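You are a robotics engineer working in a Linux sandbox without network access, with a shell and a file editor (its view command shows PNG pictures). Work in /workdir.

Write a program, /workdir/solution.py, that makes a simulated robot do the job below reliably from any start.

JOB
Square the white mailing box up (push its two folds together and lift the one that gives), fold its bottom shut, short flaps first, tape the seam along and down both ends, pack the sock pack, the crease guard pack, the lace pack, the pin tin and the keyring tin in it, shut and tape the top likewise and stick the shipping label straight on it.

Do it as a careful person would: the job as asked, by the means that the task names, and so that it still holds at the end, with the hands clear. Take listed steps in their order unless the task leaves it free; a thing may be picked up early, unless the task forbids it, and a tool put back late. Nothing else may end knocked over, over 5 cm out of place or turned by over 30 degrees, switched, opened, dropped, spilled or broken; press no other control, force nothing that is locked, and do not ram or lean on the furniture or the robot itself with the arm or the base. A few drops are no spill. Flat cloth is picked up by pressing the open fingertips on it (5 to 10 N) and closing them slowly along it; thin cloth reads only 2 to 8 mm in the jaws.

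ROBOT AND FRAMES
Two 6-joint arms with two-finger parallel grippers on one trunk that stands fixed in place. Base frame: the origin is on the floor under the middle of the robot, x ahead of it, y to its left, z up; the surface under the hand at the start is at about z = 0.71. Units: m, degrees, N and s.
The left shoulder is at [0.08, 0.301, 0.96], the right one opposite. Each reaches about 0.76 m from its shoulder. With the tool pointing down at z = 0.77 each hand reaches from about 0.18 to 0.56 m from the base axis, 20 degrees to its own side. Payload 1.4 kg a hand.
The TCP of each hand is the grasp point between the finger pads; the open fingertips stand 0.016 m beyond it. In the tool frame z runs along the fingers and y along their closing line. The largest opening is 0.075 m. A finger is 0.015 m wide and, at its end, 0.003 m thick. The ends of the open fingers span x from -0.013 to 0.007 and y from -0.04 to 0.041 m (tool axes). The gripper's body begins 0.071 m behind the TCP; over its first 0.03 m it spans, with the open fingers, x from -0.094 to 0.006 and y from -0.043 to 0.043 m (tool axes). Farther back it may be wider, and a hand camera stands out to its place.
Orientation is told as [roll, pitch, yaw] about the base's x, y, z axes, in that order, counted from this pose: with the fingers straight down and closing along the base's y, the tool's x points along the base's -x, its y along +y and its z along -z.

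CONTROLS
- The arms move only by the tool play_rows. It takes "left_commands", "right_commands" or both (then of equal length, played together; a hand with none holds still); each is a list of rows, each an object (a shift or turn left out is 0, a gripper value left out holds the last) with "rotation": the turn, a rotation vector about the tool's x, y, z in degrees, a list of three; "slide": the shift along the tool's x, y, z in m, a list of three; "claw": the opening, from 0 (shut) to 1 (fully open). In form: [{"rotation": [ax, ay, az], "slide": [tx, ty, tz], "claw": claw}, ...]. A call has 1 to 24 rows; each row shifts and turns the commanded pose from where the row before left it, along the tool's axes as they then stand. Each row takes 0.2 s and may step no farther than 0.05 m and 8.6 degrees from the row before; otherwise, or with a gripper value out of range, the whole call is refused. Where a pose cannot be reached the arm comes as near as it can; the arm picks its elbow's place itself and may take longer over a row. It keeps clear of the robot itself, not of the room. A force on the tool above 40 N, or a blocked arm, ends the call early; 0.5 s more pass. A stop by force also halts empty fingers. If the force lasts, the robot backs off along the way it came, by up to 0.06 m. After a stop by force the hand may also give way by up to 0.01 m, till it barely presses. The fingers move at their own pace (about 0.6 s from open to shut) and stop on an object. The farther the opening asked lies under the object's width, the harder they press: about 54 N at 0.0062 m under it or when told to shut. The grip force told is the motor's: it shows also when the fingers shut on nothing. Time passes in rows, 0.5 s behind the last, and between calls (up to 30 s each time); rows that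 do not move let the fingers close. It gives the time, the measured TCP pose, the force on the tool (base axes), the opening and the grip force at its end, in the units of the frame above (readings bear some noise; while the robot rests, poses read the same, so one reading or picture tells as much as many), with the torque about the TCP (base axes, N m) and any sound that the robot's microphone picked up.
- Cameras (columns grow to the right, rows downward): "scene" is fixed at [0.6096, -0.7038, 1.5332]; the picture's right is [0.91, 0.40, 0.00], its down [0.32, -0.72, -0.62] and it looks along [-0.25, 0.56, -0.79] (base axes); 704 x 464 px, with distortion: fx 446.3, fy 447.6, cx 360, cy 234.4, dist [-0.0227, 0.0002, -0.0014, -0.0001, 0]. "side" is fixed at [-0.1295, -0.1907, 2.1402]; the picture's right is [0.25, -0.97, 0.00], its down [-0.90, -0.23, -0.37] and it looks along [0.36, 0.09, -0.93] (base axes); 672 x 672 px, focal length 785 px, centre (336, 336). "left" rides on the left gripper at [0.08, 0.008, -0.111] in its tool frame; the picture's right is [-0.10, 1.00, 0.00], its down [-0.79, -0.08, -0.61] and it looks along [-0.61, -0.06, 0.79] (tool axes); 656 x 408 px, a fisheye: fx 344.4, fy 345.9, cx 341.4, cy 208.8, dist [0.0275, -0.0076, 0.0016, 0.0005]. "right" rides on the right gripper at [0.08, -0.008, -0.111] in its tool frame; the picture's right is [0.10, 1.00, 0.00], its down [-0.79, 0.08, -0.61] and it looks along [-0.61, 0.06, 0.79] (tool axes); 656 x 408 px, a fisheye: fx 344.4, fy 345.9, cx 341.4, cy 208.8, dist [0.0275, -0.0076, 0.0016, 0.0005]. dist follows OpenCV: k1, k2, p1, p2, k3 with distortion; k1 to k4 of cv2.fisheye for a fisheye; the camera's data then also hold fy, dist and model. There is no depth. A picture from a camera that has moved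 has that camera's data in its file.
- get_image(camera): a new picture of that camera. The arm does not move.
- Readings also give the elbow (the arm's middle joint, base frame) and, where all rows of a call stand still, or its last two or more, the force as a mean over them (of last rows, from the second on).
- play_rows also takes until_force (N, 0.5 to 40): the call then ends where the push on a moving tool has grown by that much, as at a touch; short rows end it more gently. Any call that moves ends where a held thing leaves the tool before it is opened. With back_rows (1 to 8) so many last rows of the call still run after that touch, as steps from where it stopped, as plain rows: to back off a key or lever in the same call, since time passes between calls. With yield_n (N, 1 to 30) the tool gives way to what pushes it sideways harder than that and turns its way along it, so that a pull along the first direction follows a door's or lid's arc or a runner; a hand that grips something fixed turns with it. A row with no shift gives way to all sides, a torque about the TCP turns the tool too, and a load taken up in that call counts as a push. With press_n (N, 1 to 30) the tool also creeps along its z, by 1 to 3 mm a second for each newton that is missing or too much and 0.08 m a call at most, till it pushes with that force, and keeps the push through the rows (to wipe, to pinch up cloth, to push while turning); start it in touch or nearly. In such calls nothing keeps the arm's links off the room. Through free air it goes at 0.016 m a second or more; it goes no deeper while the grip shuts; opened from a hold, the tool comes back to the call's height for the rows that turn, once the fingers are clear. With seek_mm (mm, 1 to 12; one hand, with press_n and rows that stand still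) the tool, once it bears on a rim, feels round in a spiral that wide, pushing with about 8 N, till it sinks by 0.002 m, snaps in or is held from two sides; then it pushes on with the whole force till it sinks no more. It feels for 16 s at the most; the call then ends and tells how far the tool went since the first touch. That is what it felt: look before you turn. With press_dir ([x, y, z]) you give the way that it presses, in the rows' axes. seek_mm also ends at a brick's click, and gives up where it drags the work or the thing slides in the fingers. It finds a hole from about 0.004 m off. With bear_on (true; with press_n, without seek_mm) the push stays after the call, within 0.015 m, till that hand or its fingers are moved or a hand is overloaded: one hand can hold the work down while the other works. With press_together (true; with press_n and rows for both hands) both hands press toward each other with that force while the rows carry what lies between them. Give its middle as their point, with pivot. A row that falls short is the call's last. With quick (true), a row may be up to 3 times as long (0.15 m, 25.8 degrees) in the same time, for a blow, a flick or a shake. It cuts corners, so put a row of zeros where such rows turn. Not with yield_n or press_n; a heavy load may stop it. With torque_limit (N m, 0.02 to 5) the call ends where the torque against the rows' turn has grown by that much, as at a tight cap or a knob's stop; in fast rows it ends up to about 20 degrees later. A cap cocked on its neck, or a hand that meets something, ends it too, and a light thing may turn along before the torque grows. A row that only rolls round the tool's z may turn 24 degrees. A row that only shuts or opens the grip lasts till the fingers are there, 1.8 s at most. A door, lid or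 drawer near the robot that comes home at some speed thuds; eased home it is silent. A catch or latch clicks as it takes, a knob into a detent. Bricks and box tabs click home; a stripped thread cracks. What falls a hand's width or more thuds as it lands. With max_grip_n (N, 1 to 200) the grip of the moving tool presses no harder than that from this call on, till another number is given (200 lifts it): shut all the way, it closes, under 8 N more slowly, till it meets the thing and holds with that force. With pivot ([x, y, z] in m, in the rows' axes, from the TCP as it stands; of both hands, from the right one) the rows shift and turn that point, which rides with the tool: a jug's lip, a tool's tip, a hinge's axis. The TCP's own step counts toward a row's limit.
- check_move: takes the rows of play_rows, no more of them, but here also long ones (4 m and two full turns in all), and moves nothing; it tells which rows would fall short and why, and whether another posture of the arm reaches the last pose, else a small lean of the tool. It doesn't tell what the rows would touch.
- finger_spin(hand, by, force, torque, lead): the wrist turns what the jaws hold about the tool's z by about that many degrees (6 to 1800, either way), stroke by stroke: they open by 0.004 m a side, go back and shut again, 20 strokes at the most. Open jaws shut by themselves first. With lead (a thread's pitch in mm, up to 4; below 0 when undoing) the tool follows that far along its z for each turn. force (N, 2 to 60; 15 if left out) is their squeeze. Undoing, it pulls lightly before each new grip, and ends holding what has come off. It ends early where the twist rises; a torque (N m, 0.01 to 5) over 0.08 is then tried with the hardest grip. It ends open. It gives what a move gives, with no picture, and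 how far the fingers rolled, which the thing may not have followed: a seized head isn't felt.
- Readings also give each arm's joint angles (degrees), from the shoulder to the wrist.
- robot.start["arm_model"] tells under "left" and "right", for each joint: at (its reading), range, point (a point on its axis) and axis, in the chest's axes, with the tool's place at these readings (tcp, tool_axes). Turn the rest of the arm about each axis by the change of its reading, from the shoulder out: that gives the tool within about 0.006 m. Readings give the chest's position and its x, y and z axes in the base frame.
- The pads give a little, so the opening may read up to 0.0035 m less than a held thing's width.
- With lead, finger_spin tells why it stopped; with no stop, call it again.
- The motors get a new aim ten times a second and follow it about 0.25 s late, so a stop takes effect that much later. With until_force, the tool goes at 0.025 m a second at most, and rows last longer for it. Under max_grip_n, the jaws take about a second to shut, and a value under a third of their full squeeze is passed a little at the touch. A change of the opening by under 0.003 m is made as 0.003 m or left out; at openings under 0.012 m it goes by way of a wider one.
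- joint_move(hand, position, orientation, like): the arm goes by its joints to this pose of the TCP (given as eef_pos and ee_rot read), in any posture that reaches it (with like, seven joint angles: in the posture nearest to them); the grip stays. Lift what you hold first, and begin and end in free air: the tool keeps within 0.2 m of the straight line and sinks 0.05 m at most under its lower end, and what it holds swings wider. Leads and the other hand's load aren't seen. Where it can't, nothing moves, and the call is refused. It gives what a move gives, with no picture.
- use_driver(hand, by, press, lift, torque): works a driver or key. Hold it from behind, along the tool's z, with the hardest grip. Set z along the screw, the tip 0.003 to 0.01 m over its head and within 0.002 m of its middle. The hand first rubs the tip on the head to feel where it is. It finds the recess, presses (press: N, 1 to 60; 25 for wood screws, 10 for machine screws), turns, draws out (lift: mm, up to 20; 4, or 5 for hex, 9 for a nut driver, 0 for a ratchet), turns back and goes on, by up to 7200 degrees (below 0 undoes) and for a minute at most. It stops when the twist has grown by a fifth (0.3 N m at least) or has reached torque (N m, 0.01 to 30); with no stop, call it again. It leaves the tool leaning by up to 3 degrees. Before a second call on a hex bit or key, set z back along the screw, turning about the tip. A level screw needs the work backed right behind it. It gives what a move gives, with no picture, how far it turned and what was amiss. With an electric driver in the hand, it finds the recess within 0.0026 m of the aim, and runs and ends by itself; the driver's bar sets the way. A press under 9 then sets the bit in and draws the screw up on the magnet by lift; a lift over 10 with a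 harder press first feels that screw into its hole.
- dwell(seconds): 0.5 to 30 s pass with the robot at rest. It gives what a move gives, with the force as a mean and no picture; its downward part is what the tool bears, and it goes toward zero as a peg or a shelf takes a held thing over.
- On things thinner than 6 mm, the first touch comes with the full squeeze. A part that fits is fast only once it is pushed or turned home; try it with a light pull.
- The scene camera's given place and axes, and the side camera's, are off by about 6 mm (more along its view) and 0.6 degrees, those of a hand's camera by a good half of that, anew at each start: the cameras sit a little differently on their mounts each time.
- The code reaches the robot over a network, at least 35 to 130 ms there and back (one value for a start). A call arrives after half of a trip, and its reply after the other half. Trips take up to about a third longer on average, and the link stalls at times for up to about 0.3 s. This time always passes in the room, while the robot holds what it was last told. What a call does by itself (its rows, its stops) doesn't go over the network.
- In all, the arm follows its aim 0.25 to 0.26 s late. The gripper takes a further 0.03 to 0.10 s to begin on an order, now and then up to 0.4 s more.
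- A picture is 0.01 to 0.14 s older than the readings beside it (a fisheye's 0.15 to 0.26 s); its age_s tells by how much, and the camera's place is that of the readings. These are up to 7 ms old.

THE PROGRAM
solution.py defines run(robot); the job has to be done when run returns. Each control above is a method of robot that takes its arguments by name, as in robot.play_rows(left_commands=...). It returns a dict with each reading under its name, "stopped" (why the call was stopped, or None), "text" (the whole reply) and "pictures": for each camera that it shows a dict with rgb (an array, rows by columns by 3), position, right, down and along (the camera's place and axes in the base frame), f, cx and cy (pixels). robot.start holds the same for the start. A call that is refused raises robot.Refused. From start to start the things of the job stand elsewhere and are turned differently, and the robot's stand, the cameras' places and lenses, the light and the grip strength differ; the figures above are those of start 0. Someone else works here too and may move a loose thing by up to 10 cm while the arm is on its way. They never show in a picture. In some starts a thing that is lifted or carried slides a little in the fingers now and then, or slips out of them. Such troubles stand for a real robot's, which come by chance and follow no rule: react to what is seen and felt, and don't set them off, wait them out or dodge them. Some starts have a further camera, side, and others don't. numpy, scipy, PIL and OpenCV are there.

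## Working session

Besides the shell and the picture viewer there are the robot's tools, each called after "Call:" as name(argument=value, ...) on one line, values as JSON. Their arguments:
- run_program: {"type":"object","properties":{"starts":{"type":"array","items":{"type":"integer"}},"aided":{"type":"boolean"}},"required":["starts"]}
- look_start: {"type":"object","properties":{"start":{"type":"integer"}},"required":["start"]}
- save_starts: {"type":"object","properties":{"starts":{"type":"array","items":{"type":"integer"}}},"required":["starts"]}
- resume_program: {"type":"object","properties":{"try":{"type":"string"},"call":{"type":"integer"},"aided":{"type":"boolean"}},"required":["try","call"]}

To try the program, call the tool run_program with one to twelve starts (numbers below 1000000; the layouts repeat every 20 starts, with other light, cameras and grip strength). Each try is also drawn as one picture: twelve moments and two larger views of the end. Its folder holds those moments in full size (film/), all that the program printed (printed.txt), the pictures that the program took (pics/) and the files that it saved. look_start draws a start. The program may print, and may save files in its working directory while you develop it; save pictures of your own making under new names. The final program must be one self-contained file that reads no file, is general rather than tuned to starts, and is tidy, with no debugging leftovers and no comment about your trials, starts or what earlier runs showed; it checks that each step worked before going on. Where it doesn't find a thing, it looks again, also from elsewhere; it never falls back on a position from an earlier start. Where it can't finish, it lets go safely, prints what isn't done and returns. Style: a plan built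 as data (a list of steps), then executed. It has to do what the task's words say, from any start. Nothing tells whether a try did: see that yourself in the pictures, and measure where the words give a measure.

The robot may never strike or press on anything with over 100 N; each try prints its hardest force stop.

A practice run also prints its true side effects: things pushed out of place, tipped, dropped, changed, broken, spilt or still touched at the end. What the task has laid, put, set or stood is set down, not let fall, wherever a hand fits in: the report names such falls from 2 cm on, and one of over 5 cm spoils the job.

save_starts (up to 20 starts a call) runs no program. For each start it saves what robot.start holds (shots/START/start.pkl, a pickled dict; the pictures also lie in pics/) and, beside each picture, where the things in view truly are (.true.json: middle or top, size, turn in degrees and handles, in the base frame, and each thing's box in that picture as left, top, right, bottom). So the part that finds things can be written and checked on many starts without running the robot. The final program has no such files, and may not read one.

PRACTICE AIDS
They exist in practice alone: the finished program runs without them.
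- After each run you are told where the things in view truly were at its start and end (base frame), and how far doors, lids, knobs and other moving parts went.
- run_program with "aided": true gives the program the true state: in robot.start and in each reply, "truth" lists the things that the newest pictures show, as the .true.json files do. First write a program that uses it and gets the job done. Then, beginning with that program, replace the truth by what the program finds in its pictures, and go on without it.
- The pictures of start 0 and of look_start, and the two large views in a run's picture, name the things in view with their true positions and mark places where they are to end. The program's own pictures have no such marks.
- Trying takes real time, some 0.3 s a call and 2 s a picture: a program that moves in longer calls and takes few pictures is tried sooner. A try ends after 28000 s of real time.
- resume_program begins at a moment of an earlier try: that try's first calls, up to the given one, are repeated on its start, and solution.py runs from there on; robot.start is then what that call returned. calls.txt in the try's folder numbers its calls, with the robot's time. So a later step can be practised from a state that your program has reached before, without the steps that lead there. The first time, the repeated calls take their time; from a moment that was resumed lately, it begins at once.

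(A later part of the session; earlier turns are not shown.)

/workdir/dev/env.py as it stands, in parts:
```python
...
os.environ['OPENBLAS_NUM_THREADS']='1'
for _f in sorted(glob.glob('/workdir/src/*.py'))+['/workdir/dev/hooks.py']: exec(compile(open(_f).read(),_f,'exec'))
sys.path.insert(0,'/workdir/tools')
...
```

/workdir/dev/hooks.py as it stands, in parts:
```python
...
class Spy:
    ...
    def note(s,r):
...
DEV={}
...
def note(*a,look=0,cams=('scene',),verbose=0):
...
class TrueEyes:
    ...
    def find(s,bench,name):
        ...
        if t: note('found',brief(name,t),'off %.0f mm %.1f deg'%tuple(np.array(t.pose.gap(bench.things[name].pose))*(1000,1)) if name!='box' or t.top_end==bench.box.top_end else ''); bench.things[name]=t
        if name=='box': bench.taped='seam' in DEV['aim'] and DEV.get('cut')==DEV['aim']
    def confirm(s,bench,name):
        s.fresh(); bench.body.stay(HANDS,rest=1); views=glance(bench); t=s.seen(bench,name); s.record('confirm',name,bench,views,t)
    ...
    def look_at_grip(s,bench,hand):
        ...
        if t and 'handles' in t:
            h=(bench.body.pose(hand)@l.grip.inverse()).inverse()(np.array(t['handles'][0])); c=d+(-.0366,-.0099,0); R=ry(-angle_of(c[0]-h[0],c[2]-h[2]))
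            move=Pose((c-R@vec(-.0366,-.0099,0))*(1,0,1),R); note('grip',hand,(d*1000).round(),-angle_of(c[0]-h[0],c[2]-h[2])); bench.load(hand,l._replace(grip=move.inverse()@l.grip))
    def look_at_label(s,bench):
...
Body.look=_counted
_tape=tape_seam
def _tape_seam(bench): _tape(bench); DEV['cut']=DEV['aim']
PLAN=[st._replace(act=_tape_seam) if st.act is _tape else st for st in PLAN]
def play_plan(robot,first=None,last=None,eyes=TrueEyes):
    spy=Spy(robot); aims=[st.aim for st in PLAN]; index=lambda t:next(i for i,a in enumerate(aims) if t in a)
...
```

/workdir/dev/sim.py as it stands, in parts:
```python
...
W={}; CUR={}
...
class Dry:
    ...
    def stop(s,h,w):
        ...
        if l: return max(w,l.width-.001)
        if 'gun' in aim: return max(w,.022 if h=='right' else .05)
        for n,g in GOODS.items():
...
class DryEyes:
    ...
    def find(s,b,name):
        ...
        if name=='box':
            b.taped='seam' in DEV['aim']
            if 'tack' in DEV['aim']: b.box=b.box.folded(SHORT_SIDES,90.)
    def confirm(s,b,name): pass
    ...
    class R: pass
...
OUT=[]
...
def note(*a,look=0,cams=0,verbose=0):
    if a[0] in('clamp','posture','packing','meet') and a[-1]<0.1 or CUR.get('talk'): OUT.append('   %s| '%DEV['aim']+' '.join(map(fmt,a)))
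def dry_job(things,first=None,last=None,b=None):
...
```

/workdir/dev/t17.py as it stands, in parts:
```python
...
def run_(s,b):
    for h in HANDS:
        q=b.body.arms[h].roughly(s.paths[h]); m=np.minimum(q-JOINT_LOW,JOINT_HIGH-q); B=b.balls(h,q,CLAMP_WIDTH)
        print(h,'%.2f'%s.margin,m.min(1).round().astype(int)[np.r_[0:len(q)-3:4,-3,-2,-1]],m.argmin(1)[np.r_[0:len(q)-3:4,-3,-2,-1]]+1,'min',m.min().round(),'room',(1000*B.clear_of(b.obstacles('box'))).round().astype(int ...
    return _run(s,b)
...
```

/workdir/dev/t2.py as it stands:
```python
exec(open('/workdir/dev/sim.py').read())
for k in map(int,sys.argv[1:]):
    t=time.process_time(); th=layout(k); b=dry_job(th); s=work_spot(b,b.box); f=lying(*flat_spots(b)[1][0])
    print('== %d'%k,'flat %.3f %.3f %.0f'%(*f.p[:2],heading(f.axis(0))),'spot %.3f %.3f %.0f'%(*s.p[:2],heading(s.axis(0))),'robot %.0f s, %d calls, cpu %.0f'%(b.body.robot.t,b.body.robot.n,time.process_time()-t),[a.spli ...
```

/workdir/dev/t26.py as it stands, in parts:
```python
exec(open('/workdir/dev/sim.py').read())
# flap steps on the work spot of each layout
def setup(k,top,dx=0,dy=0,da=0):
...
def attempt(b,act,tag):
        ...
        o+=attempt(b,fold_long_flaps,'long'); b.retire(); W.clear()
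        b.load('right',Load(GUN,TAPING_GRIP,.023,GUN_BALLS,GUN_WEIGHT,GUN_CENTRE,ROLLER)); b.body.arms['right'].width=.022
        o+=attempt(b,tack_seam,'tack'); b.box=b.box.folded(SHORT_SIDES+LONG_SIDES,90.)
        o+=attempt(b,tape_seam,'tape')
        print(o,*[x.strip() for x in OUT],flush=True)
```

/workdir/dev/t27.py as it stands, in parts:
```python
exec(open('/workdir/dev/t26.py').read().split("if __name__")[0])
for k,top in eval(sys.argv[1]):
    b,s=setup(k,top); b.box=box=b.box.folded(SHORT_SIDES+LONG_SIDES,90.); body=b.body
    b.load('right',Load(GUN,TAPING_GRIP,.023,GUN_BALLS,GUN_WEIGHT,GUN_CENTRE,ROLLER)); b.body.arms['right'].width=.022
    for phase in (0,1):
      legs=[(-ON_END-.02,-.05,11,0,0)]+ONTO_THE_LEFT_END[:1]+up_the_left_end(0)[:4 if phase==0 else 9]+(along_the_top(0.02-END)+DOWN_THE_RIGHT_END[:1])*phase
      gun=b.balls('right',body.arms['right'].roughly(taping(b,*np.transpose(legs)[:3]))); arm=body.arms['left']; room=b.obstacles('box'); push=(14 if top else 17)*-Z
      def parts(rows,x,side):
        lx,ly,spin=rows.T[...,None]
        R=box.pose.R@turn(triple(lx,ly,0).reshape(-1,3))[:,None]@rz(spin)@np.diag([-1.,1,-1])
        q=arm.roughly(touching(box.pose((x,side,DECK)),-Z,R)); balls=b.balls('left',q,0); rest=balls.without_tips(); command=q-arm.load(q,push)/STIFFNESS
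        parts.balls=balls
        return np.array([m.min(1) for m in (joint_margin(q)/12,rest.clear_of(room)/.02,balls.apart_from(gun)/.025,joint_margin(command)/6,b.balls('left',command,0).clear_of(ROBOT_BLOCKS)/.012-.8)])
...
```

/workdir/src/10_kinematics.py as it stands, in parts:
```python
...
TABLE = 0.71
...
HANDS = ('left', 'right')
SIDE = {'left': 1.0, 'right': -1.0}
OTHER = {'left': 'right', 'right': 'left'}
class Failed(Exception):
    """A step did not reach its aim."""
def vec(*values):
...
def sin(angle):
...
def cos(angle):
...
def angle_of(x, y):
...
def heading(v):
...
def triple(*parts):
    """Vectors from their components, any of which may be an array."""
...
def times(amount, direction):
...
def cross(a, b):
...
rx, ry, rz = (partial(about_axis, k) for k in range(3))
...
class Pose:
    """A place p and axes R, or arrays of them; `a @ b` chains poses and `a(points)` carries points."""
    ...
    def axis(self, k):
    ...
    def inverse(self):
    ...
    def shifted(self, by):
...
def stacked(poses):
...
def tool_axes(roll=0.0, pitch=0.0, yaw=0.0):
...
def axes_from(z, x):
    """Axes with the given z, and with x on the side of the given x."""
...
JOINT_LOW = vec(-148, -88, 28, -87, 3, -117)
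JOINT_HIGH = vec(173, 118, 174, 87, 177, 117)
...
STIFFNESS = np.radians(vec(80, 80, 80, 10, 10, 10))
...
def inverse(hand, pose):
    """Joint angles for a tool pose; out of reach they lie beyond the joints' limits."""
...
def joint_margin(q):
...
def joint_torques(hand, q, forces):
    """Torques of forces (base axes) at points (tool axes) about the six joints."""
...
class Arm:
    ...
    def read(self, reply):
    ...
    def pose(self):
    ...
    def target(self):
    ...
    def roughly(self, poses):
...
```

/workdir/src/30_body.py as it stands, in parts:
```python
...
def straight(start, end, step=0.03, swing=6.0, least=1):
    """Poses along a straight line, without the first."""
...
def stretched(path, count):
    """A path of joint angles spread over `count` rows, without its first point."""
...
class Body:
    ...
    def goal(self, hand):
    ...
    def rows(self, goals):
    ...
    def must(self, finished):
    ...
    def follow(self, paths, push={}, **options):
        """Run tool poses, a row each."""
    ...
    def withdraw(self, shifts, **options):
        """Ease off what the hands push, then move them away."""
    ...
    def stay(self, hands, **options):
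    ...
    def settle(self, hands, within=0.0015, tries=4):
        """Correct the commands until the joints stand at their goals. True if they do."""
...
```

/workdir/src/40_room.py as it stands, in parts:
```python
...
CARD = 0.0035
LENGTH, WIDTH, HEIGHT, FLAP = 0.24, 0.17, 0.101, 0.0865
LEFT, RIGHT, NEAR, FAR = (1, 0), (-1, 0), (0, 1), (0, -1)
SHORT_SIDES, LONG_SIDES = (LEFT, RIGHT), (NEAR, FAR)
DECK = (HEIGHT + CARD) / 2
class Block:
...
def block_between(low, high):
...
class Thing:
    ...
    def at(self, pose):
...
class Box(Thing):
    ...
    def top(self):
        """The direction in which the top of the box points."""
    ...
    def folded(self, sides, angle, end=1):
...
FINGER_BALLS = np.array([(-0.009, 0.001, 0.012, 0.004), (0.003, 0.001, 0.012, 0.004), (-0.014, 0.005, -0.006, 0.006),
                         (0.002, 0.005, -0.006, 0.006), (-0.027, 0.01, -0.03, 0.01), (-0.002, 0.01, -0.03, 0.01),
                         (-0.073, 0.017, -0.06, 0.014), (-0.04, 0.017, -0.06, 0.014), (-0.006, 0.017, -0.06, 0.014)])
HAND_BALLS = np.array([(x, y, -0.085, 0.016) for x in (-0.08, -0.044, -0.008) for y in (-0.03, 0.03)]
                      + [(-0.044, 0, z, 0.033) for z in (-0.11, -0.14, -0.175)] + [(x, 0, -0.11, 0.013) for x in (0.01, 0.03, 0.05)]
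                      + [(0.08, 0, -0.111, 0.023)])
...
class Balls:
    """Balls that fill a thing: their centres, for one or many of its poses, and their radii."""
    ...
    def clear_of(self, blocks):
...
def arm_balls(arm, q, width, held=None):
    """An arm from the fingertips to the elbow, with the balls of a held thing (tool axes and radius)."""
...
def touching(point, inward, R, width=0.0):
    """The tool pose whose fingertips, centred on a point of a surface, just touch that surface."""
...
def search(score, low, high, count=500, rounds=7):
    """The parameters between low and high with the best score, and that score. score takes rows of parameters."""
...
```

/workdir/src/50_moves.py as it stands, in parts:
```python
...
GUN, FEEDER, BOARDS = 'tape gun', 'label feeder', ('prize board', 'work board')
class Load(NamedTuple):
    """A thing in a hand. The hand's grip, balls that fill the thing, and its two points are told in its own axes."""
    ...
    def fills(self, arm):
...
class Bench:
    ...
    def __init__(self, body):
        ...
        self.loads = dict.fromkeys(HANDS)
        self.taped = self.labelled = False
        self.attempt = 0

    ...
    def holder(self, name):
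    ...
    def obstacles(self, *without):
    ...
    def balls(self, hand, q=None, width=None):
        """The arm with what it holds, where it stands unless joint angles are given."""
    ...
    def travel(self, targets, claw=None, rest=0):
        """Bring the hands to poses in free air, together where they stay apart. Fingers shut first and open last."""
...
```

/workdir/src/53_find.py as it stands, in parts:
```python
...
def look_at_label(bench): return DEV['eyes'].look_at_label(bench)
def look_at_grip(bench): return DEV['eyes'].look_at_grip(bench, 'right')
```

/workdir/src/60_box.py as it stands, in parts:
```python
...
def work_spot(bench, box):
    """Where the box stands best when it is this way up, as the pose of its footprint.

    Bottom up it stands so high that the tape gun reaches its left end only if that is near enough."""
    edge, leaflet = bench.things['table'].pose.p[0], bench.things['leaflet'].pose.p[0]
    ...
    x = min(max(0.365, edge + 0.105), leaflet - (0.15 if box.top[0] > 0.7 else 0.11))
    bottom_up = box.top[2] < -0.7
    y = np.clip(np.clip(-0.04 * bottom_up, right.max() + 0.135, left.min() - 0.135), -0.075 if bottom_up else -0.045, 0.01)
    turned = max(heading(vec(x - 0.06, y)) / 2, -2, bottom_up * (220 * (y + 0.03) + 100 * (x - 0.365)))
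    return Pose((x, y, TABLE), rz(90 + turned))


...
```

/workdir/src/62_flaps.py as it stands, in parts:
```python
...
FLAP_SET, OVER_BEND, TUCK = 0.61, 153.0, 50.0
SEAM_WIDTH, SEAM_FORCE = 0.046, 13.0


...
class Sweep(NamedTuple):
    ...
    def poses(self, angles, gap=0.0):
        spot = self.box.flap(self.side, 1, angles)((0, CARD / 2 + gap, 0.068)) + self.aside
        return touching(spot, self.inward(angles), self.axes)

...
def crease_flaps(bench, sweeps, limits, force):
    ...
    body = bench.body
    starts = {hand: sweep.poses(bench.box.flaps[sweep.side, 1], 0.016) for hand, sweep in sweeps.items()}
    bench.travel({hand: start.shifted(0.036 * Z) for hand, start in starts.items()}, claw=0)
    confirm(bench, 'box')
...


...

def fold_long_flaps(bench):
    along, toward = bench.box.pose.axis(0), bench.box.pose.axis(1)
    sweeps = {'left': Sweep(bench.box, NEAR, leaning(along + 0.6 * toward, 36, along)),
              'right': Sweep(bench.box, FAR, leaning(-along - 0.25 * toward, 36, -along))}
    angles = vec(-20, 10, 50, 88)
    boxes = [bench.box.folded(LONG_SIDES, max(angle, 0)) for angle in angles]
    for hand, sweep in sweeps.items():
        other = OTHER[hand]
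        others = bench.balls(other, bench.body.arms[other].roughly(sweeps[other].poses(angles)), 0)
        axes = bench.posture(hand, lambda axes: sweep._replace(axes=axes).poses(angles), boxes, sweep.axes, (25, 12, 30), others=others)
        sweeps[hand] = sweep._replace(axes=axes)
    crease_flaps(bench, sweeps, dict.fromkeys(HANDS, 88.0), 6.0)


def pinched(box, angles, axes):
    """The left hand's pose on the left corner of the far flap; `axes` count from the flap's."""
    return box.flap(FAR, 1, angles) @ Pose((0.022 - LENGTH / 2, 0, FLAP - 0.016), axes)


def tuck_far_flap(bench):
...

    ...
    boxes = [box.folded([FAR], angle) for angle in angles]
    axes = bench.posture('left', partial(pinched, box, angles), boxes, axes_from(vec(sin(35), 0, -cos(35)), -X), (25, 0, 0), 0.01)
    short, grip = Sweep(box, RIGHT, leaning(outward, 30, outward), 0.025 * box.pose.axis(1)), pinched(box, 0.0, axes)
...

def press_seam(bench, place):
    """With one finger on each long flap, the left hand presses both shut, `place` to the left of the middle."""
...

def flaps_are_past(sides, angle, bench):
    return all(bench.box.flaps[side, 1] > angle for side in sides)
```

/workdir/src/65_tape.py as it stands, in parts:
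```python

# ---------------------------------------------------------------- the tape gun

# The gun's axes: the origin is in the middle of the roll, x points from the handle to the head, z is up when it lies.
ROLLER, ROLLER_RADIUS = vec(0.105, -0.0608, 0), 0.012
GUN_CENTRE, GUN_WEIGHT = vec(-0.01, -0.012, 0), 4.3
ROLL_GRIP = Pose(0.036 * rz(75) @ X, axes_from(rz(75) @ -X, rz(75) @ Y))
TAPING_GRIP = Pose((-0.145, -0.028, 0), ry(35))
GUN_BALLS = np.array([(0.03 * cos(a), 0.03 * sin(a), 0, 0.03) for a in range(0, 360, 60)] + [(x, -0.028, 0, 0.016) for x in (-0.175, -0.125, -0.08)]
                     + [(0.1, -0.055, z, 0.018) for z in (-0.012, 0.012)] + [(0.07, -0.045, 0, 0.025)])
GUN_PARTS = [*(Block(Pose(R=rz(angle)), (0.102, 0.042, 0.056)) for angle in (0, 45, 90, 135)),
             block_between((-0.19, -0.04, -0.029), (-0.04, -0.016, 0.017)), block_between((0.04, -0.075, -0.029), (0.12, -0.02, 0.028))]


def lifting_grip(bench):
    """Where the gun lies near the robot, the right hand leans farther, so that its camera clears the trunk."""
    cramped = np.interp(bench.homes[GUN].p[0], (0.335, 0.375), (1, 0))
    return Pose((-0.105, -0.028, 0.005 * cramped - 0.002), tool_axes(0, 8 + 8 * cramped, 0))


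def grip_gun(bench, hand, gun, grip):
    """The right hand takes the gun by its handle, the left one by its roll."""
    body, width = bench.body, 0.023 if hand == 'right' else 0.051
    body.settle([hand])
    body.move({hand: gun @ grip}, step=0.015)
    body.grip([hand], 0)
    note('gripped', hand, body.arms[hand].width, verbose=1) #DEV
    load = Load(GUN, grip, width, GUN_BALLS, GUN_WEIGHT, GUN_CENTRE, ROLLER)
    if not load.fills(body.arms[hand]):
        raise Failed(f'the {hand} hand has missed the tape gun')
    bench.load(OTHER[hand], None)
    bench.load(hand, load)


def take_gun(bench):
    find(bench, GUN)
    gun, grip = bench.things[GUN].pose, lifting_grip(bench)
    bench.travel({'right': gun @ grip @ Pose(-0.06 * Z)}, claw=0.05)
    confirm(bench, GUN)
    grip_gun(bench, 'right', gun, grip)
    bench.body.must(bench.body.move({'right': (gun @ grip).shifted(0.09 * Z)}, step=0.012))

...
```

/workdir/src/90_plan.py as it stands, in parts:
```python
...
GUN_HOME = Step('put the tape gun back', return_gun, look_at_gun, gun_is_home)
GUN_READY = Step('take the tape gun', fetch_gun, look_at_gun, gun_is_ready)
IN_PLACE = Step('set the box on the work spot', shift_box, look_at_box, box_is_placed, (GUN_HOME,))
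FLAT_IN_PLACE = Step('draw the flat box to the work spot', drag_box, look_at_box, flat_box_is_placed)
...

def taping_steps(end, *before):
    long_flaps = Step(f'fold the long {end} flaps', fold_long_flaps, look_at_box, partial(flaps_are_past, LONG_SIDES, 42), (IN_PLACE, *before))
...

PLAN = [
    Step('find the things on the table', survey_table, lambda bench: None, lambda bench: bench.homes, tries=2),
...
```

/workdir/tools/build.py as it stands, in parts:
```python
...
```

```bash
cd /workdir; python3 - <<'EOF'
def sub(path, a, b):
    s=open(path).read(); assert s.count(a)==1, (path, a, s.count(a)); open(path,'w').write(s.replace(a,b))
open('src/65_tape.py','w').write('''

# ---------------------------------------------------------------- the tape gun

# The gun's axes: the origin is in the middle of the roll, x points from the handle to the head, z is up when it lies.
ROLLER, ROLLER_RADIUS = vec(0.105, -0.0608, 0), 0.012
GUN_CENTRE, GUN_WEIGHT = vec(-0.01, -0.012, 0), 4.3
GUN_BALLS = np.array([(0.03 * cos(a), 0.03 * sin(a), 0, 0.03) for a in range(0, 360, 60)] + [(x, -0.028, 0, 0.016) for x in (-0.175, -0.125, -0.08)]
                     + [(0.1, -0.055, z, 0.018) for z in (-0.012, 0.012)] + [(0.07, -0.045, 0, 0.025)])
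GUN_PARTS = [*(Block(Pose(R=rz(angle)), (0.102, 0.042, 0.056)) for angle in (0, 45, 90, 135)),
             block_between((-0.19, -0.04, -0.029), (-0.04, -0.016, 0.017)), block_between((0.04, -0.075, -0.029), (0.12, -0.02, 0.028))]
# The gun goes from hand to hand through these holds, each of which leaves room for the next.
HOLDS = LEFT_TAPING, LIFTING, BY_THE_ROLL, RIGHT_TAPING = range(4)
TAPING = {'left': LEFT_TAPING, 'right': RIGHT_TAPING}


def gun_hold(bench, hold):
    """The hand and its load. Where the gun lies near the robot, the lifting hand leans farther, so that its camera clears the trunk."""
    cramped = np.interp(bench.homes[GUN].p[0], (0.335, 0.375), (1, 0))
    hand, width, grip = [('left', 0.023, Pose((-0.168, -0.028, 0), rx(180) @ ry(55))),
                         ('right', 0.023, Pose((-0.1, -0.028, 0.005 * cramped - 0.002), tool_axes(0, 8 + 8 * cramped, 0))),
                         ('left', 0.051, Pose(0.036 * rz(75) @ X, axes_from(rz(75) @ -X, rz(75) @ Y))),
                         ('right', 0.023, Pose((-0.15, -0.028, 0), ry(40)))][hold]
    return hand, Load(GUN, grip, width, GUN_BALLS, GUN_WEIGHT, GUN_CENTRE, ROLLER)


def grip_gun(bench, gun, hold):
    body, (hand, load) = bench.body, gun_hold(bench, hold)
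    body.settle([hand])
    body.move({hand: gun @ load.grip}, step=0.015)
    body.grip([hand], 0)
    note('gripped', hand, body.arms[hand].width, verbose=1) #DEV
    if not load.fills(body.arms[hand]):
        raise Failed(f'the {hand} hand has missed the tape gun')
    bench.load(OTHER[hand], None)
    bench.load(hand, load)
    bench.gun_hold = hold


def take_gun(bench):
    find(bench, GUN)
    gun = bench.things[GUN].pose
    grip = gun @ gun_hold(bench, LIFTING)[1].grip
    bench.travel({'right': grip @ Pose(-0.06 * Z)}, claw=0.05)
    confirm(bench, GUN)
    grip_gun(bench, gun, LIFTING)
    bench.body.must(bench.body.move({'right': grip.shifted(0.09 * Z)}, step=0.012))


def meeting_place(bench, loads):
    """A pose of the gun, in free air, in which both hands can hold it with little load on their wrists and little twist in their jaws."""
    blocks = bench.obstacles()

    def poses(rows):
        return Pose(rows[..., :3], rz(rows[..., 3]) @ ry(rows[..., 4]) @ rx(rows[..., 5]))

    def score(rows):
        gun, margins, effort = poses(rows[:, None]), [], 0
        for hand, load in loads.items():
            arm, tool, centre = bench.body.arms[hand], gun @ load.grip, load.grip.inverse()(GUN_CENTRE)
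            q = arm.roughly(tool @ Pose([0 * Z, -0.06 * Z]))
            droop = np.linalg.norm(joint_torques(hand, q, [(centre, -GUN_WEIGHT * Z)]) / STIFFNESS, axis=-1)
            margins += [joint_margin(q) / 20, arm_balls(arm, q, 0.05).clear_of(blocks) / 0.05, (9 - droop) / 3]
            effort = effort + np.abs(q[:, 1] - arm.goal).max(axis=1) / 1500 + 3 * np.abs(cross(centre, tool.R[:, 0, 2])[:, 1])
        margins.append(Balls(gun(GUN_BALLS[:, :3])[:, None], GUN_BALLS[:, 3]).clear_of(blocks) / 0.05)
        return np.minimum(np.min(np.broadcast_arrays(*margins), axis=(0, 2)), 1) - effort - (rows[:, 2] - 1) / 2

    best, margin = search(score, (0.3, -0.2, 0.93, -180, -60, -180), (0.55, 0.15, 1.2, 180, 90, 180), count=400)
    note('meet', best, margin, verbose=1) #DEV
    return poses(best)


def pass_gun(bench, hold):
    body, giver, (taker, load) = bench.body, bench.holder(GUN), gun_hold(bench, hold)
    bench.retire([taker])
    bench.travel({giver: meeting_place(bench, {giver: bench.loads[giver], taker: load}) @ bench.loads[giver].grip})
    body.settle([giver], 0.003)
    look_at_grip(bench)
    gun = body.pose(giver) @ bench.loads[giver].grip.inverse()
    bench.travel({taker: gun @ load.grip @ Pose(-0.06 * Z)}, claw=0.075)
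    grip_gun(bench, gun, hold)
    body.stay(HANDS, claw={giver: 0.075, taker: 0}, rest=4)
    body.move({giver: body.goal(giver) @ Pose(-0.06 * Z)}, step=0.015)
    bench.keep_hold(taker)
    bench.retire([giver])


def fetch_gun(hold, bench):
    """Only the right hand reaches the gun where it lies."""
    if not bench.holder(GUN):
        take_gun(bench)
    while bench.gun_hold != hold:
        pass_gun(bench, bench.gun_hold + (1 if hold > bench.gun_hold else -1))


def gun_is_held(hold, bench):
    return bench.holder(GUN) and bench.gun_hold == hold


def return_gun(bench):
    body, home = bench.body, bench.homes[GUN]
    fetch_gun(LIFTING, bench)
    bench.travel({'right': (home @ bench.loads['right'].grip).shifted(0.09 * Z)}, rest=2)
    look_at_grip(bench)
    grip = home @ bench.loads['right'].grip
    body.move({'right': grip.shifted(0.012 * Z)}, step=0.015)
    body.settle(['right'], 0.003)
    body.move({'right': grip}, step=0.004)
    bench.load('right', None)
    bench.things[GUN] = bench.things[GUN].at(home)
    body.stay(['right'], rest=2)
    body.grip(['right'], 0.05)
    body.move({'right': grip @ Pose(-0.07 * Z)}, step=0.015)


def gun_is_home(bench):
    return not bench.holder(GUN) and is_near(bench.things[GUN].pose, bench.homes[GUN], 0.03, 12)


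# Each hand tapes its own half of a seam, from the top down its end: a push on the other end would spin the light box.
# A leg of a stroke: how far the roller is from the box's middle and above its flaps, by what angle the handle goes ahead,
# and the push outward and upward. The roller rounds the edge in the air, where a push would throw it off.
END, ON_END, ON_TOP = LENGTH / 2 + CARD, LENGTH / 2 + CARD + ROLLER_RADIUS, ROLLER_RADIUS
STRIP_STARTS = {'left': 0.025, 'right': -0.055}
DOWN_THE_END = [(END, ON_TOP + 0.008, 47, 0, 0), (ON_END + 0.012, 0.004, 52, 0, 0), (ON_END + 0.012, -0.014, 57, 0, 0),
                (ON_END, -0.016, 57, -0.5, 0)] + [(ON_END, -depth, 57, -4.8, 0) for depth in (0.018, 0.034, 0.05)]
CUTTING = [(ON_END, -0.052, lead, -3.5, 0) for lead in (49, 42, 36, 31)]


def along_the_top(start):
    stops = between(start, END - 0.012, 0.028)
    return ([(start, ON_TOP + 0.01, 43, 0, 0), (start, ON_TOP, 43, 0, -0.5)] + [(along, ON_TOP, 44, 0, -5) for along in stops]
            + [(stops[-1], ON_TOP, 45, 0, -0.5)])


def taping(bench, hand, along, up, lead):
    """The pose of the hand that holds the gun so."""
    axes = np.column_stack([-Z, -SIDE[hand] * X, SIDE[hand] * Y]) @ rz(lead)
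    return bench.box.pose @ Pose(triple(SIDE[hand] * along, 0, DECK + up), axes) @ Pose(-ROLLER) @ bench.loads[hand].grip


def roll_along(bench, hand, legs, until=None):
    """Run the roller through legs, or till a sound is heard, and steer it along the seam. Gives the leg with that sound.

    The other hand, which bears on the box, pushes back."""
    body, box, arm, other = bench.body, bench.box, bench.body.arms[hand], OTHER[hand]
    inside, hold, bearing = box.pose.inverse(), body.goal(other), body.arms[other].push[2] * Z
    for leg in legs:
        aside = inside(arm.target(arm.contact))[1] - 0.6 * inside(arm.pose(arm.contact))[1]
        path = straight(body.goal(hand), taping(bench, hand, *leg[:3]).shifted(aside * box.pose.axis(1)), 0.008, least=4)
        pushes = stretched([arm.push, leg[4] * Z + SIDE[hand] * leg[3] * box.pose.axis(0)], len(path))
        body.must(body.follow({hand: path, other: [hold] * len(path)}, {hand: pushes, other: bearing - pushes * (1, 1, 0)}, rest=1))
        note('leg', *(np.array(leg) * (1000, 1000, 1, 1, 1)).round().astype(int), ((inside(arm.pose(arm.contact)) - DECK * Z) * (1000 * SIDE[hand], 1000, 1000)).round().astype(int), (body.arms[other].miss * 1000).round().astype(int), body.heard, verbose=1) #DEV
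        if np.linalg.norm(arm.miss) > 0.03:
            raise Failed('the tape gun ran off the box')
        if until and until in body.heard:
            return leg


def hold_corner(bench, hand, gun):
    """The hand bears on its near corner of the box, clear of the gun's way."""
    body, box = bench.body, bench.box
    outward, weight = SIDE[hand] * box.pose.axis(0), -SEAM_FORCE * Z
    spot = partial(touching, box.pose((SIDE[hand] * 0.095, 0.06, DECK)), -Z)
    bearing = spot(bench.posture(hand, spot, [box], leaning(outward, 8, outward), (8, 12, 90), others=gun, push=weight))
    bench.travel({hand: bearing.shifted(0.04 * Z)}, claw=0)
    confirm(bench, 'box')
    body.settle([hand], 0.003)
    body.move({hand: bearing}, step=0.008)
    body.move({hand: bearing}, {hand: weight}, rest=1)


def tape_half(hand, bench):
    """The left hand's strip comes first and keeps the flaps shut. The right hand's overlaps it. Tipping the blade onto the tape cuts it."""
    body, other, start = bench.body, OTHER[hand], STRIP_STARTS[hand]
    bench.travel({hand: taping(bench, hand, ON_END + 0.04, 0.02, 45)}, rest=2)
    look_at_grip(bench)
    if hand == 'left':
        press_seam(bench, other)
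    else:
        legs = np.transpose(along_the_top(start))[:3]
        hold_corner(bench, other, bench.balls(hand, body.arms[hand].roughly(taping(bench, hand, *legs))))
    bench.travel({hand: taping(bench, hand, start, ON_TOP + 0.025, 43)})
    body.settle([hand], 0.003)
    try:
        roll_along(bench, hand, along_the_top(start) + DOWN_THE_END)
    except Failed:
        roll_along(bench, hand, DOWN_THE_END)
    cut = roll_along(bench, hand, CUTTING, until='snap')
    roll_along(bench, hand, [(*(cut or CUTTING[-1])[:3], 0, 0), (ON_END + 0.03, -0.04, 40, 0, 0)])
    body.withdraw({other: 0.04 * Z})
    if not cut:
        raise Failed('the tape was not cut')
''')
p='src/62_flaps.py'
s=open(p).read(); i=s.index("def press_seam("); j=s.index("def flaps_are_past(")
s=s[:i]+'''def press_seam(bench, hand):
    """With one finger on each long flap, the hand presses both shut near its end of the box."""
    body, box = bench.body, bench.box
    outward = SIDE[hand] * box.pose.axis(0)
    shut = touching(box.pose((SIDE[hand] * 0.08, 0, DECK)), -Z, leaning(outward, 14, outward))
    bench.travel({hand: shut.shifted(0.07 * Z)}, claw=0.066)
    confirm(bench, 'box')
    body.settle([hand])
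    body.move({hand: shut.shifted(0.04 * Z)}, step=0.01)
    body.move({hand: shut.shifted(0.022 * Z)}, {hand: -SEAM_FORCE / 2 * Z}, step=0.005, claw=SEAM_WIDTH)
    body.move({hand: shut}, {hand: -SEAM_FORCE * Z}, step=0.005, rest=2)
    bench.box = box.folded(LONG_SIDES, 90.0)


'''+s[j:]
open(p,'w').write(s)
sub('src/50_moves.py',"""        self.taped = self.labelled = False
""","""        self.gun_hold = None
        self.taped = set()
        self.labelled = False
""")
p='src/90_plan.py'
sub(p,"GUN_READY = Step('take the tape gun', fetch_gun, look_at_gun, gun_is_ready)\n","")
s=open(p).read(); i=s.index("def taping_steps("); j=s.index("PLAN = [")
s=s[:i]+'''def taping_half(end, hand):
    gun = Step(f'take the tape gun in the {hand} hand', partial(fetch_gun, TAPING[hand]), look_at_gun, partial(gun_is_held, TAPING[hand]))
    return Step(f'tape the {hand} half of the {end} seam', partial(tape_half, hand), look_at_box, lambda bench: hand in bench.taped, (IN_PLACE, gun))


def taping_steps(end):
    long_flaps = Step(f'fold the long {end} flaps', fold_long_flaps, look_at_box, partial(flaps_are_past, LONG_SIDES, 42), (IN_PLACE,))
    return [long_flaps, taping_half(end, 'left'), taping_half(end, 'right'), GUN_HOME]


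'''+s[j:]
open(p,'w').write(s)
sub('src/53_find.py',"look_at_grip(bench, 'right')","look_at_grip(bench, bench.holder(GUN))")
sub('src/60_box.py','''    """Where the box stands best when it is this way up, as the pose of its footprint.

    Bottom up it stands so high that the tape gun reaches its left end only if that is near enough."""''','''    """Where the box stands best when it is this way up, as the pose of its footprint."""''')
sub('src/60_box.py','''    bottom_up = box.top[2] < -0.7
    y = np.clip(np.clip(-0.04 * bottom_up, right.max() + 0.135, left.min() - 0.135), -0.075 if bottom_up else -0.045, 0.01)
    turned = max(heading(vec(x - 0.06, y)) / 2, -2, bottom_up * (220 * (y + 0.03) + 100 * (x - 0.365)))
    return Pose((x, y, TABLE), rz(90 + turned))''','''    y = np.clip(np.clip(0, right.max() + 0.135, left.min() - 0.135), -0.075 if box.top[2] < -0.7 else -0.045, 0.01)
    return Pose((x, y, TABLE), rz(90 + heading(vec(x - 0.06, y)) / 3))''')
p='dev/hooks.py'
sub(p,"""        if name=='box': bench.taped='seam' in DEV['aim'] and DEV.get('cut')==DEV['aim']
""","""        if name=='box': bench.taped={h for h in HANDS if h in DEV['aim'] and DEV.get('cut')==DEV['aim']}
""")
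sub(p,"""_tape=tape_seam
def _tape_seam(bench): _tape(bench); DEV['cut']=DEV['aim']
PLAN=[st._replace(act=_tape_seam) if st.act is _tape else st for st in PLAN]
""","""def _tape_half(act,bench): act(bench); DEV['cut']=DEV['aim']
PLAN=[st._replace(act=partial(_tape_half,st.act)) if 'half' in st.aim else st for st in PLAN]
""")
sub(p,"""R=ry(-angle_of(c[0]-h[0],c[2]-h[2]))
            move=Pose((c-R@vec(-.0366,-.0099,0))*(1,0,1),R); note('grip',hand,(d*1000).round(),-angle_of(c[0]-h[0],c[2]-h[2]));""","""a=-angle_of(c[0]-h[0],c[2]-h[2]); spin=angle_of(c[0]-h[0],c[1]-h[1])-angle_of(.0934,.0171); roll=bench.gun_hold==BY_THE_ROLL; R=rz(spin) if roll else ry(a)
            move=Pose((c-R@vec(-.0366,-.0099,0))*((1,1,0) if roll else (1,0,1)),R); note('grip',hand,(d*1000).round(),'pivot %.1f spin %.1f'%(a,spin));""")
sub('dev/sim.py',"""            b.taped='seam' in DEV['aim']
            if 'tack' in DEV['aim']: b.box""","""            b.taped={h for h in HANDS if h+' half' in DEV['aim']}
            if 'seam' in DEV['aim']: b.box""")
sub('dev/sim.py',"if 'gun' in aim: return max(w,.022 if h=='right' else .05)","if 'gun' in aim: return max(w,.05 if h=='left' and CUR.get('hold')==BY_THE_ROLL else .022)")
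sub('dev/sim.py',"_tg=[0]\n","_gg=grip_gun\ndef grip_gun(b,gun,hold): CUR['hold']=hold; _gg(b,gun,hold)\n_tg=[0]\n")
p='dev/t26.py'
s=open(p).read(); i=s.index("        b.load('right',Load(GUN"); j=s.index("        print(o,")
s=s[:i]+'''        for h in HANDS:
            b.load(OTHER[h],None); b.retire(); b.load(*gun_hold(b,TAPING[h])); b.body.arms[h].width=.022; W.clear(); o+=attempt(b,partial(tape_half,h),'tape '+h)
'''+s[j:]
open(p,'w').write(s)
open('dev/t22.py','w').write('''exec(open('/workdir/dev/t26.py').read().split("if __name__")[0])
_g=grip_gun
def grip_gun(bench,gun,hold):
    _g(bench,gun,hold); A={h:arm_balls(a,a.goal,a.width) for h,a in bench.body.arms.items()}
    d=np.linalg.norm(A['left'].centres[:,None]-A['right'].centres,axis=-1)-A['left'].radii[:,None]-A['right'].radii
    OUT.append('  %s took: apart %.0f gravity in gun %s'%(hold,d.min()*1000,-gun.R[2].round(2)))
for k in map(int,sys.argv[1:]):
    b,s=setup(k,0); b.box=b.box.folded(SHORT_SIDES+LONG_SIDES,55.); CUR['talk']=1
    for act in partial(fetch_gun,0),partial(fetch_gun,3),return_gun: OUT.append(attempt(b,act,'gun')+' t %.0f'%b.body.robot.t)
    print(k,*[o for o in OUT if 'viewp' not in o and 'gripped' not in o],sep='\\n')
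''')
EOF
(python3 dev/t22.py 3 > /tmp/d1.txt 2>&1 &) ; python3 dev/t26.py 0 7 12 17 > /tmp/d2.txt 2>&1; cat /tmp/d1.txt /tmp/d2.txt
```

```text
3
  1 took: apart 640 gravity in gun [-0. -0. -1.]
   gun| meet [  0.504   0.073   1.101 -78.408   7.398  89.87 ] 0.7903
  0 took: apart 4 gravity in gun [ 0.13 -0.99 -0.  ]
 | gun apart -13 rr:tape 4 t 42
   gun| meet [  0.514   0.067   1.081 -74.381   5.464  90.005] 0.8549
  1 took: apart 4 gravity in gun [ 0.1 -1.   0. ]
   gun| meet [  0.457  -0.182   1.051  -4.074 -59.354  41.166] 0.6562
  2 took: apart 24 gravity in gun [-0.86 -0.34 -0.38]
   gun| meet [ 0.548  0.005  0.982 80.205 30.256 77.01 ] 0.2855
  3 took: apart 143 gravity in gun [ 0.5  -0.84 -0.2 ]
 | gun apart -8 t 115
   gun| meet [ 0.509  0.148  1.013 99.156 34.953 83.48 ] 0.3585
  2 took: apart 139 gravity in gun [ 0.57 -0.82 -0.09]
   gun| meet [  0.334  -0.12    1.052  11.283 -45.189  57.422] 0.7305
  1 took: apart 21 gravity in gun [-0.71 -0.59 -0.38]
 | gun apart -7 rr:tape 4 t 178
0 top 0 0.365 0.000 0 | short  | long FAILED fold_long_flaps:95>crease_flaps:64>travel:101 | tape left jl 4 | tape right 
0 top 1 0.365 0.000 0 | short  | tuck  | long  | tape left  | tape right 
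7 top 0 0.415 -0.044 -2 | short  | long FAILED fold_long_flaps:95>crease_flaps:64>travel:101 | tape left  | tape right 
7 top 1 0.415 -0.044 -2 | short  | tuck FAILED tuck_far_flap:112>travel:101>states:118 | long FAILED fold_long_flaps:95>crease_flaps:64>travel:101 | tape left  | tape right 
12 top 0 0.340 0.000 0 | short  | long FAILED fold_long_flaps:95>crease_flaps:64>travel:101 | tape left jl 0 rl:lace -6 | tape right 
12 top 1 0.340 0.000 0 | short  | tuck  | long  | tape left rl:lace 2 | tape right 
17 top 0 0.415 0.000 0 | short  | long FAILED fold_long_flaps:95>crease_flaps:64>travel:101 | tape left  | tape right 
17 top 1 0.415 0.000 0 | short  | tuck jl -0 | long  | tape left  | tape right 
```

```bash
cd /workdir; cat > /tmp/a3.py <<'EOF'
exec(open('/workdir/dev/t26.py').read().split("if __name__")[0])
b,s=setup(3,0)
for gx,lean in ((-.168,55),(-.17,60),(-.175,55),(-.175,58)):
  for rx_,pitch in ((-.1,8),(-.1,16),(-.095,8),(-.1,0)):
    tl=Pose((gx,-.028,0),rx(180)@ry(lean)); tr=Pose((rx_,-.028,0),tool_axes(0,pitch,0))
    f=np.repeat(FINGER_BALLS+(0,.011,0,0),2,axis=0); f[::2,1]*=-1; B=np.vstack([f,HAND_BALLS])
    d=np.linalg.norm(tl(B[:,:3])[:,None]-tr(B[:,:3]),axis=-1)-B[:,3,None]-B[:,3]; print((gx,lean,rx_,pitch),'%.0f'%(d.min()*1000),[int(i) for i in np.unravel_index(d.argmin(),d.shape)],end=' ')
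  print()
for k,top in ((0,0),(7,0),(7,1),(17,0)):
    b,s=setup(k,top); box=b.box
    along, toward = box.pose.axis(0), box.pose.axis(1)
    for hand,sw in {'left': Sweep(box, NEAR, leaning(along + 0.6 * toward, 36, along)),'right': Sweep(box, FAR, leaning(-along - 0.25 * toward, 36, -along))}.items():
        P=stacked([sw.poses(0.,.016).shifted(.036*Z),sw.poses(0.,.016),sw.poses(50.),sw.poses(88.)]); q=b.body.arms[hand].roughly(P); m=np.minimum(q-JOINT_LOW,JOINT_HIGH-q); print(k,top,hand,m.min(1).round(),m.argmin(1)+1)
b,s=setup(7,1)
for lean in (10,35,50,60):
    q=b.body.arms['left'].roughly(stacked([pinched(b.box,0.,axes_from(vec(sin(lean), 0, -cos(lean)), -X))@Pose(-.045*Z),pinched(b.box,0.,axes_from(vec(sin(lean), 0, -cos(lean)), -X))])); print(lean,q.round())
EOF
python3 /tmp/a3.py
```

```text
(-0.168, 55, -0.1, 8) 4 [30, 30] (-0.168, 55, -0.1, 16) 21 [30, 30] (-0.168, 55, -0.095, 8) 9 [30, 30] (-0.168, 55, -0.1, 0) -8 [30, 30] 
(-0.17, 60, -0.1, 8) 16 [30, 30] (-0.17, 60, -0.1, 16) 34 [30, 30] (-0.17, 60, -0.095, 8) 21 [30, 30] (-0.17, 60, -0.1, 0) 2 [30, 30] 
(-0.175, 55, -0.1, 8) 11 [30, 30] (-0.175, 55, -0.1, 16) 28 [30, 30] (-0.175, 55, -0.095, 8) 16 [30, 30] (-0.175, 55, -0.1, 0) -2 [30, 30] 
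(-0.175, 58, -0.1, 8) 17 [30, 30] (-0.175, 58, -0.1, 16) 34 [30, 30] (-0.175, 58, -0.095, 8) 22 [30, 30] (-0.175, 58, -0.1, 0) 3 [30, 30] 
0 0 left [45. 53. 58. 57.] [4 4 4 3]
0 0 right [-54. -40.  20.  32.] [3 3 4 4]
7 0 left [45. 54. 55. 62.] [4 4 4 4]
7 0 right [-67. -58.  11.  25.] [3 3 4 4]
7 1 left [59. 54. 64. 64.] [3 3 3 3]
7 1 right [-44. -30.  30.  41.] [3 3 4 4]
17 0 left [46. 54. 56. 64.] [4 4 4 4]
17 0 right [-74. -67.   6.  23.] [3 3 4 4]
10 [[ 30.  80. -15. 110.  81. -62.]
 [ 31.  77.   1.  97.  81. -61.]]
35 [[ 20.  46.  55.  67.  57. -69.]
 [ 23.  48.  60.  58.  58. -65.]]
50 [[ 14.  42.  68.  55.  41. -72.]
 [ 19.  44.  72.  45.  43. -66.]]
60 [[ 11.  42.  75.  48.  31. -73.]
 [ 16.  43.  79.  36.  33. -64.]]
```

```bash
cd /workdir; python3 - <<'EOF'
def sub(path, a, b):
    s=open(path).read(); assert s.count(a)==1, (path, a, s.count(a)); open(path,'w').write(s.replace(a,b))
p='src/62_flaps.py'
s=open(p).read(); i=s.index("def fold_long_flaps("); j=s.index("def pinched(")
s=s[:i]+'''def fold_long_flaps(bench):
    along, toward = bench.box.pose.axis(0), bench.box.pose.axis(1)
    sweeps = {'left': Sweep(bench.box, NEAR, leaning(along + 0.6 * toward, 36, along), -0.02 * along),
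              'right': Sweep(bench.box, FAR, leaning(-along - 0.1 * toward, 42, -along), -0.02 * along)}
    angles, gaps, rises = vec(0, 0, 30, 60, 88), vec(SWEEP_GAP, 0, 0, 0, 0), times(vec(SWEEP_RISE, 0, 0, 0, 0), Z)
    boxes = [bench.box.folded(LONG_SIDES, angle) for angle in angles]

    def way(hand, axes):
        return sweeps[hand]._replace(axes=axes).poses(angles, gaps).shifted(rises)

    for hand in 'right', 'left':
        other = OTHER[hand]
        others = bench.balls(other, bench.body.arms[other].roughly(way(other, sweeps[other].axes)), 0)
        sweeps[hand] = sweeps[hand]._replace(axes=bench.posture(hand, partial(way, hand), boxes, sweeps[hand].axes, (25, 15, 40), others=others))
    crease_flaps(bench, sweeps, dict.fromkeys(HANDS, 88.0), 6.0)


'''+s[j:]
open(p,'w').write(s)
sub(p,"SEAM_WIDTH, SEAM_FORCE = 0.046, 13.0\n","SWEEP_GAP, SWEEP_RISE = 0.015, 0.032\nSEAM_WIDTH, SEAM_FORCE = 0.046, 13.0\n")
sub(p,"1], 0.016) for","1], SWEEP_GAP) for")
sub(p,"start.shifted(0.036 * Z)","start.shifted(SWEEP_RISE * Z)")
sub(p,"((0, CARD / 2 + gap, 0.068))","(triple(0, CARD / 2 + gap, 0.068))")
sub(p,"axes_from(vec(sin(35), 0, -cos(35)), -X), (25, 0, 0), 0.01)","axes_from(vec(sin(42), 0, -cos(42)), -X), (20, 0, 0), 0.01)")
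sub('src/65_tape.py',"Pose((-0.168, -0.028, 0), rx(180) @ ry(55))","Pose((-0.17, -0.028, 0), rx(180) @ ry(56))")
sub('src/65_tape.py',"tool_axes(0, 8 + 8 * cramped, 0)","tool_axes(0, 12 + 5 * cramped, 0)")
sub('dev/sim.py',"and a[-1]<0.1 or","and a[-1]<CUR.get('lim',0.1) or")
EOF
cat > /tmp/a4.py <<'EOF'
exec(open('/workdir/dev/t26.py').read().split("if __name__")[0])
CUR['lim']=2
for k,top,dx,dy in eval(sys.argv[1]):
    b,s=setup(k,top,dx,dy); o='%d top %d %.3f %.3f'%(k,top,*b.box.pose.p[:2]); b.box=b.box.folded(SHORT_SIDES,90.)
    if top: b.box=b.box.folded([RIGHT],62.); o+=attempt(b,tuck_far_flap,'tuck')
    o+=attempt(b,fold_long_flaps,'long'); print(o,*[x.strip() for x in OUT],flush=True)
EOF
python3 /tmp/a4.py "[(0,0,0,0),(7,0,0,0),(17,0,0,0),(17,0,.015,.015),(12,0,-.015,0)]" & python3 /tmp/a4.py "[(0,1,0,0),(7,1,0,0),(7,1,.015,-.015),(17,1,.015,.015),(12,1,-.015,0)]" > /tmp/d2.txt; wait; cat /tmp/d2.txt
```

```text
0 top 0 0.365 0.000 | long  long| posture right [-5.  3. 40.] 0.8776 long| posture left [-0.  0.  1.] 0.9982
7 top 0 0.415 -0.044 | long  long| posture right [-5.  8. 26.] 0.5698 long| posture left [-0. -0. 13.] 0.9858
17 top 0 0.415 0.000 | long  long| posture right [-7.  9. 22.] 0.3672 long| posture left [-0.  0. 15.] 0.9847
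17 top 0 0.430 0.015 | long jr 4 long| posture right [-10.  10.  14.] 0.1717 long| posture left [-0.  0. 16.] 0.9826
12 top 0 0.325 0.000 | long  long| posture right [-1. -1. 22.] 0.9658 long| posture left [-2.  4.  3.] 0.9568
0 top 1 0.365 0.000 | tuck  | long  tuck| posture left [-19.   0.   0.] 0.2679 long| posture right [ 0. -1. 19.] 0.9664 long| posture left [-0.  0.  0.] 0.9981
7 top 1 0.415 -0.044 | tuck  | long  tuck| posture left [-19.   0.   0.] 0.2679 long| posture right [-4.  2. 39.] 0.9167 long| posture left [-0.  0.  1.] 0.9985
7 top 1 0.430 -0.059 | tuck  | long  tuck| posture left [-19.   0.   0.] 0.2679 long| posture right [-5.  4. 37.] 0.7976 long| posture left [-0.  0.  4.] 0.9958
17 top 1 0.430 0.015 | tuck  | long  tuck| posture left [-19.   0.   0.] 0.2679 long| posture right [-5.  7. 27.] 0.6268 long| posture left [-0.  0. 11.] 0.988
12 top 1 0.325 0.000 | tuck  | long  tuck| posture left [-19.   0.   0.] 0.2679 long| posture right [-0. -1. 20.] 0.9667 long| posture left [-3.  4.  3.] 0.9502
```

```bash
cd /workdir; cat > dev/g1.py <<'EOF'
DEV['v']=1
_half=taping_half
PLAN=[PLAN[0],taping_half('x','left').needs[1],taping_half('x','right').needs[1],GUN_HOME]
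def run(robot): play_plan(robot)
EOF
python3 tools/build.py hooks.py g1.py; (python3 dev/t2.py 0 3 12 > /tmp/d1.txt 2>&1 &)
```

```text
(no output)
```

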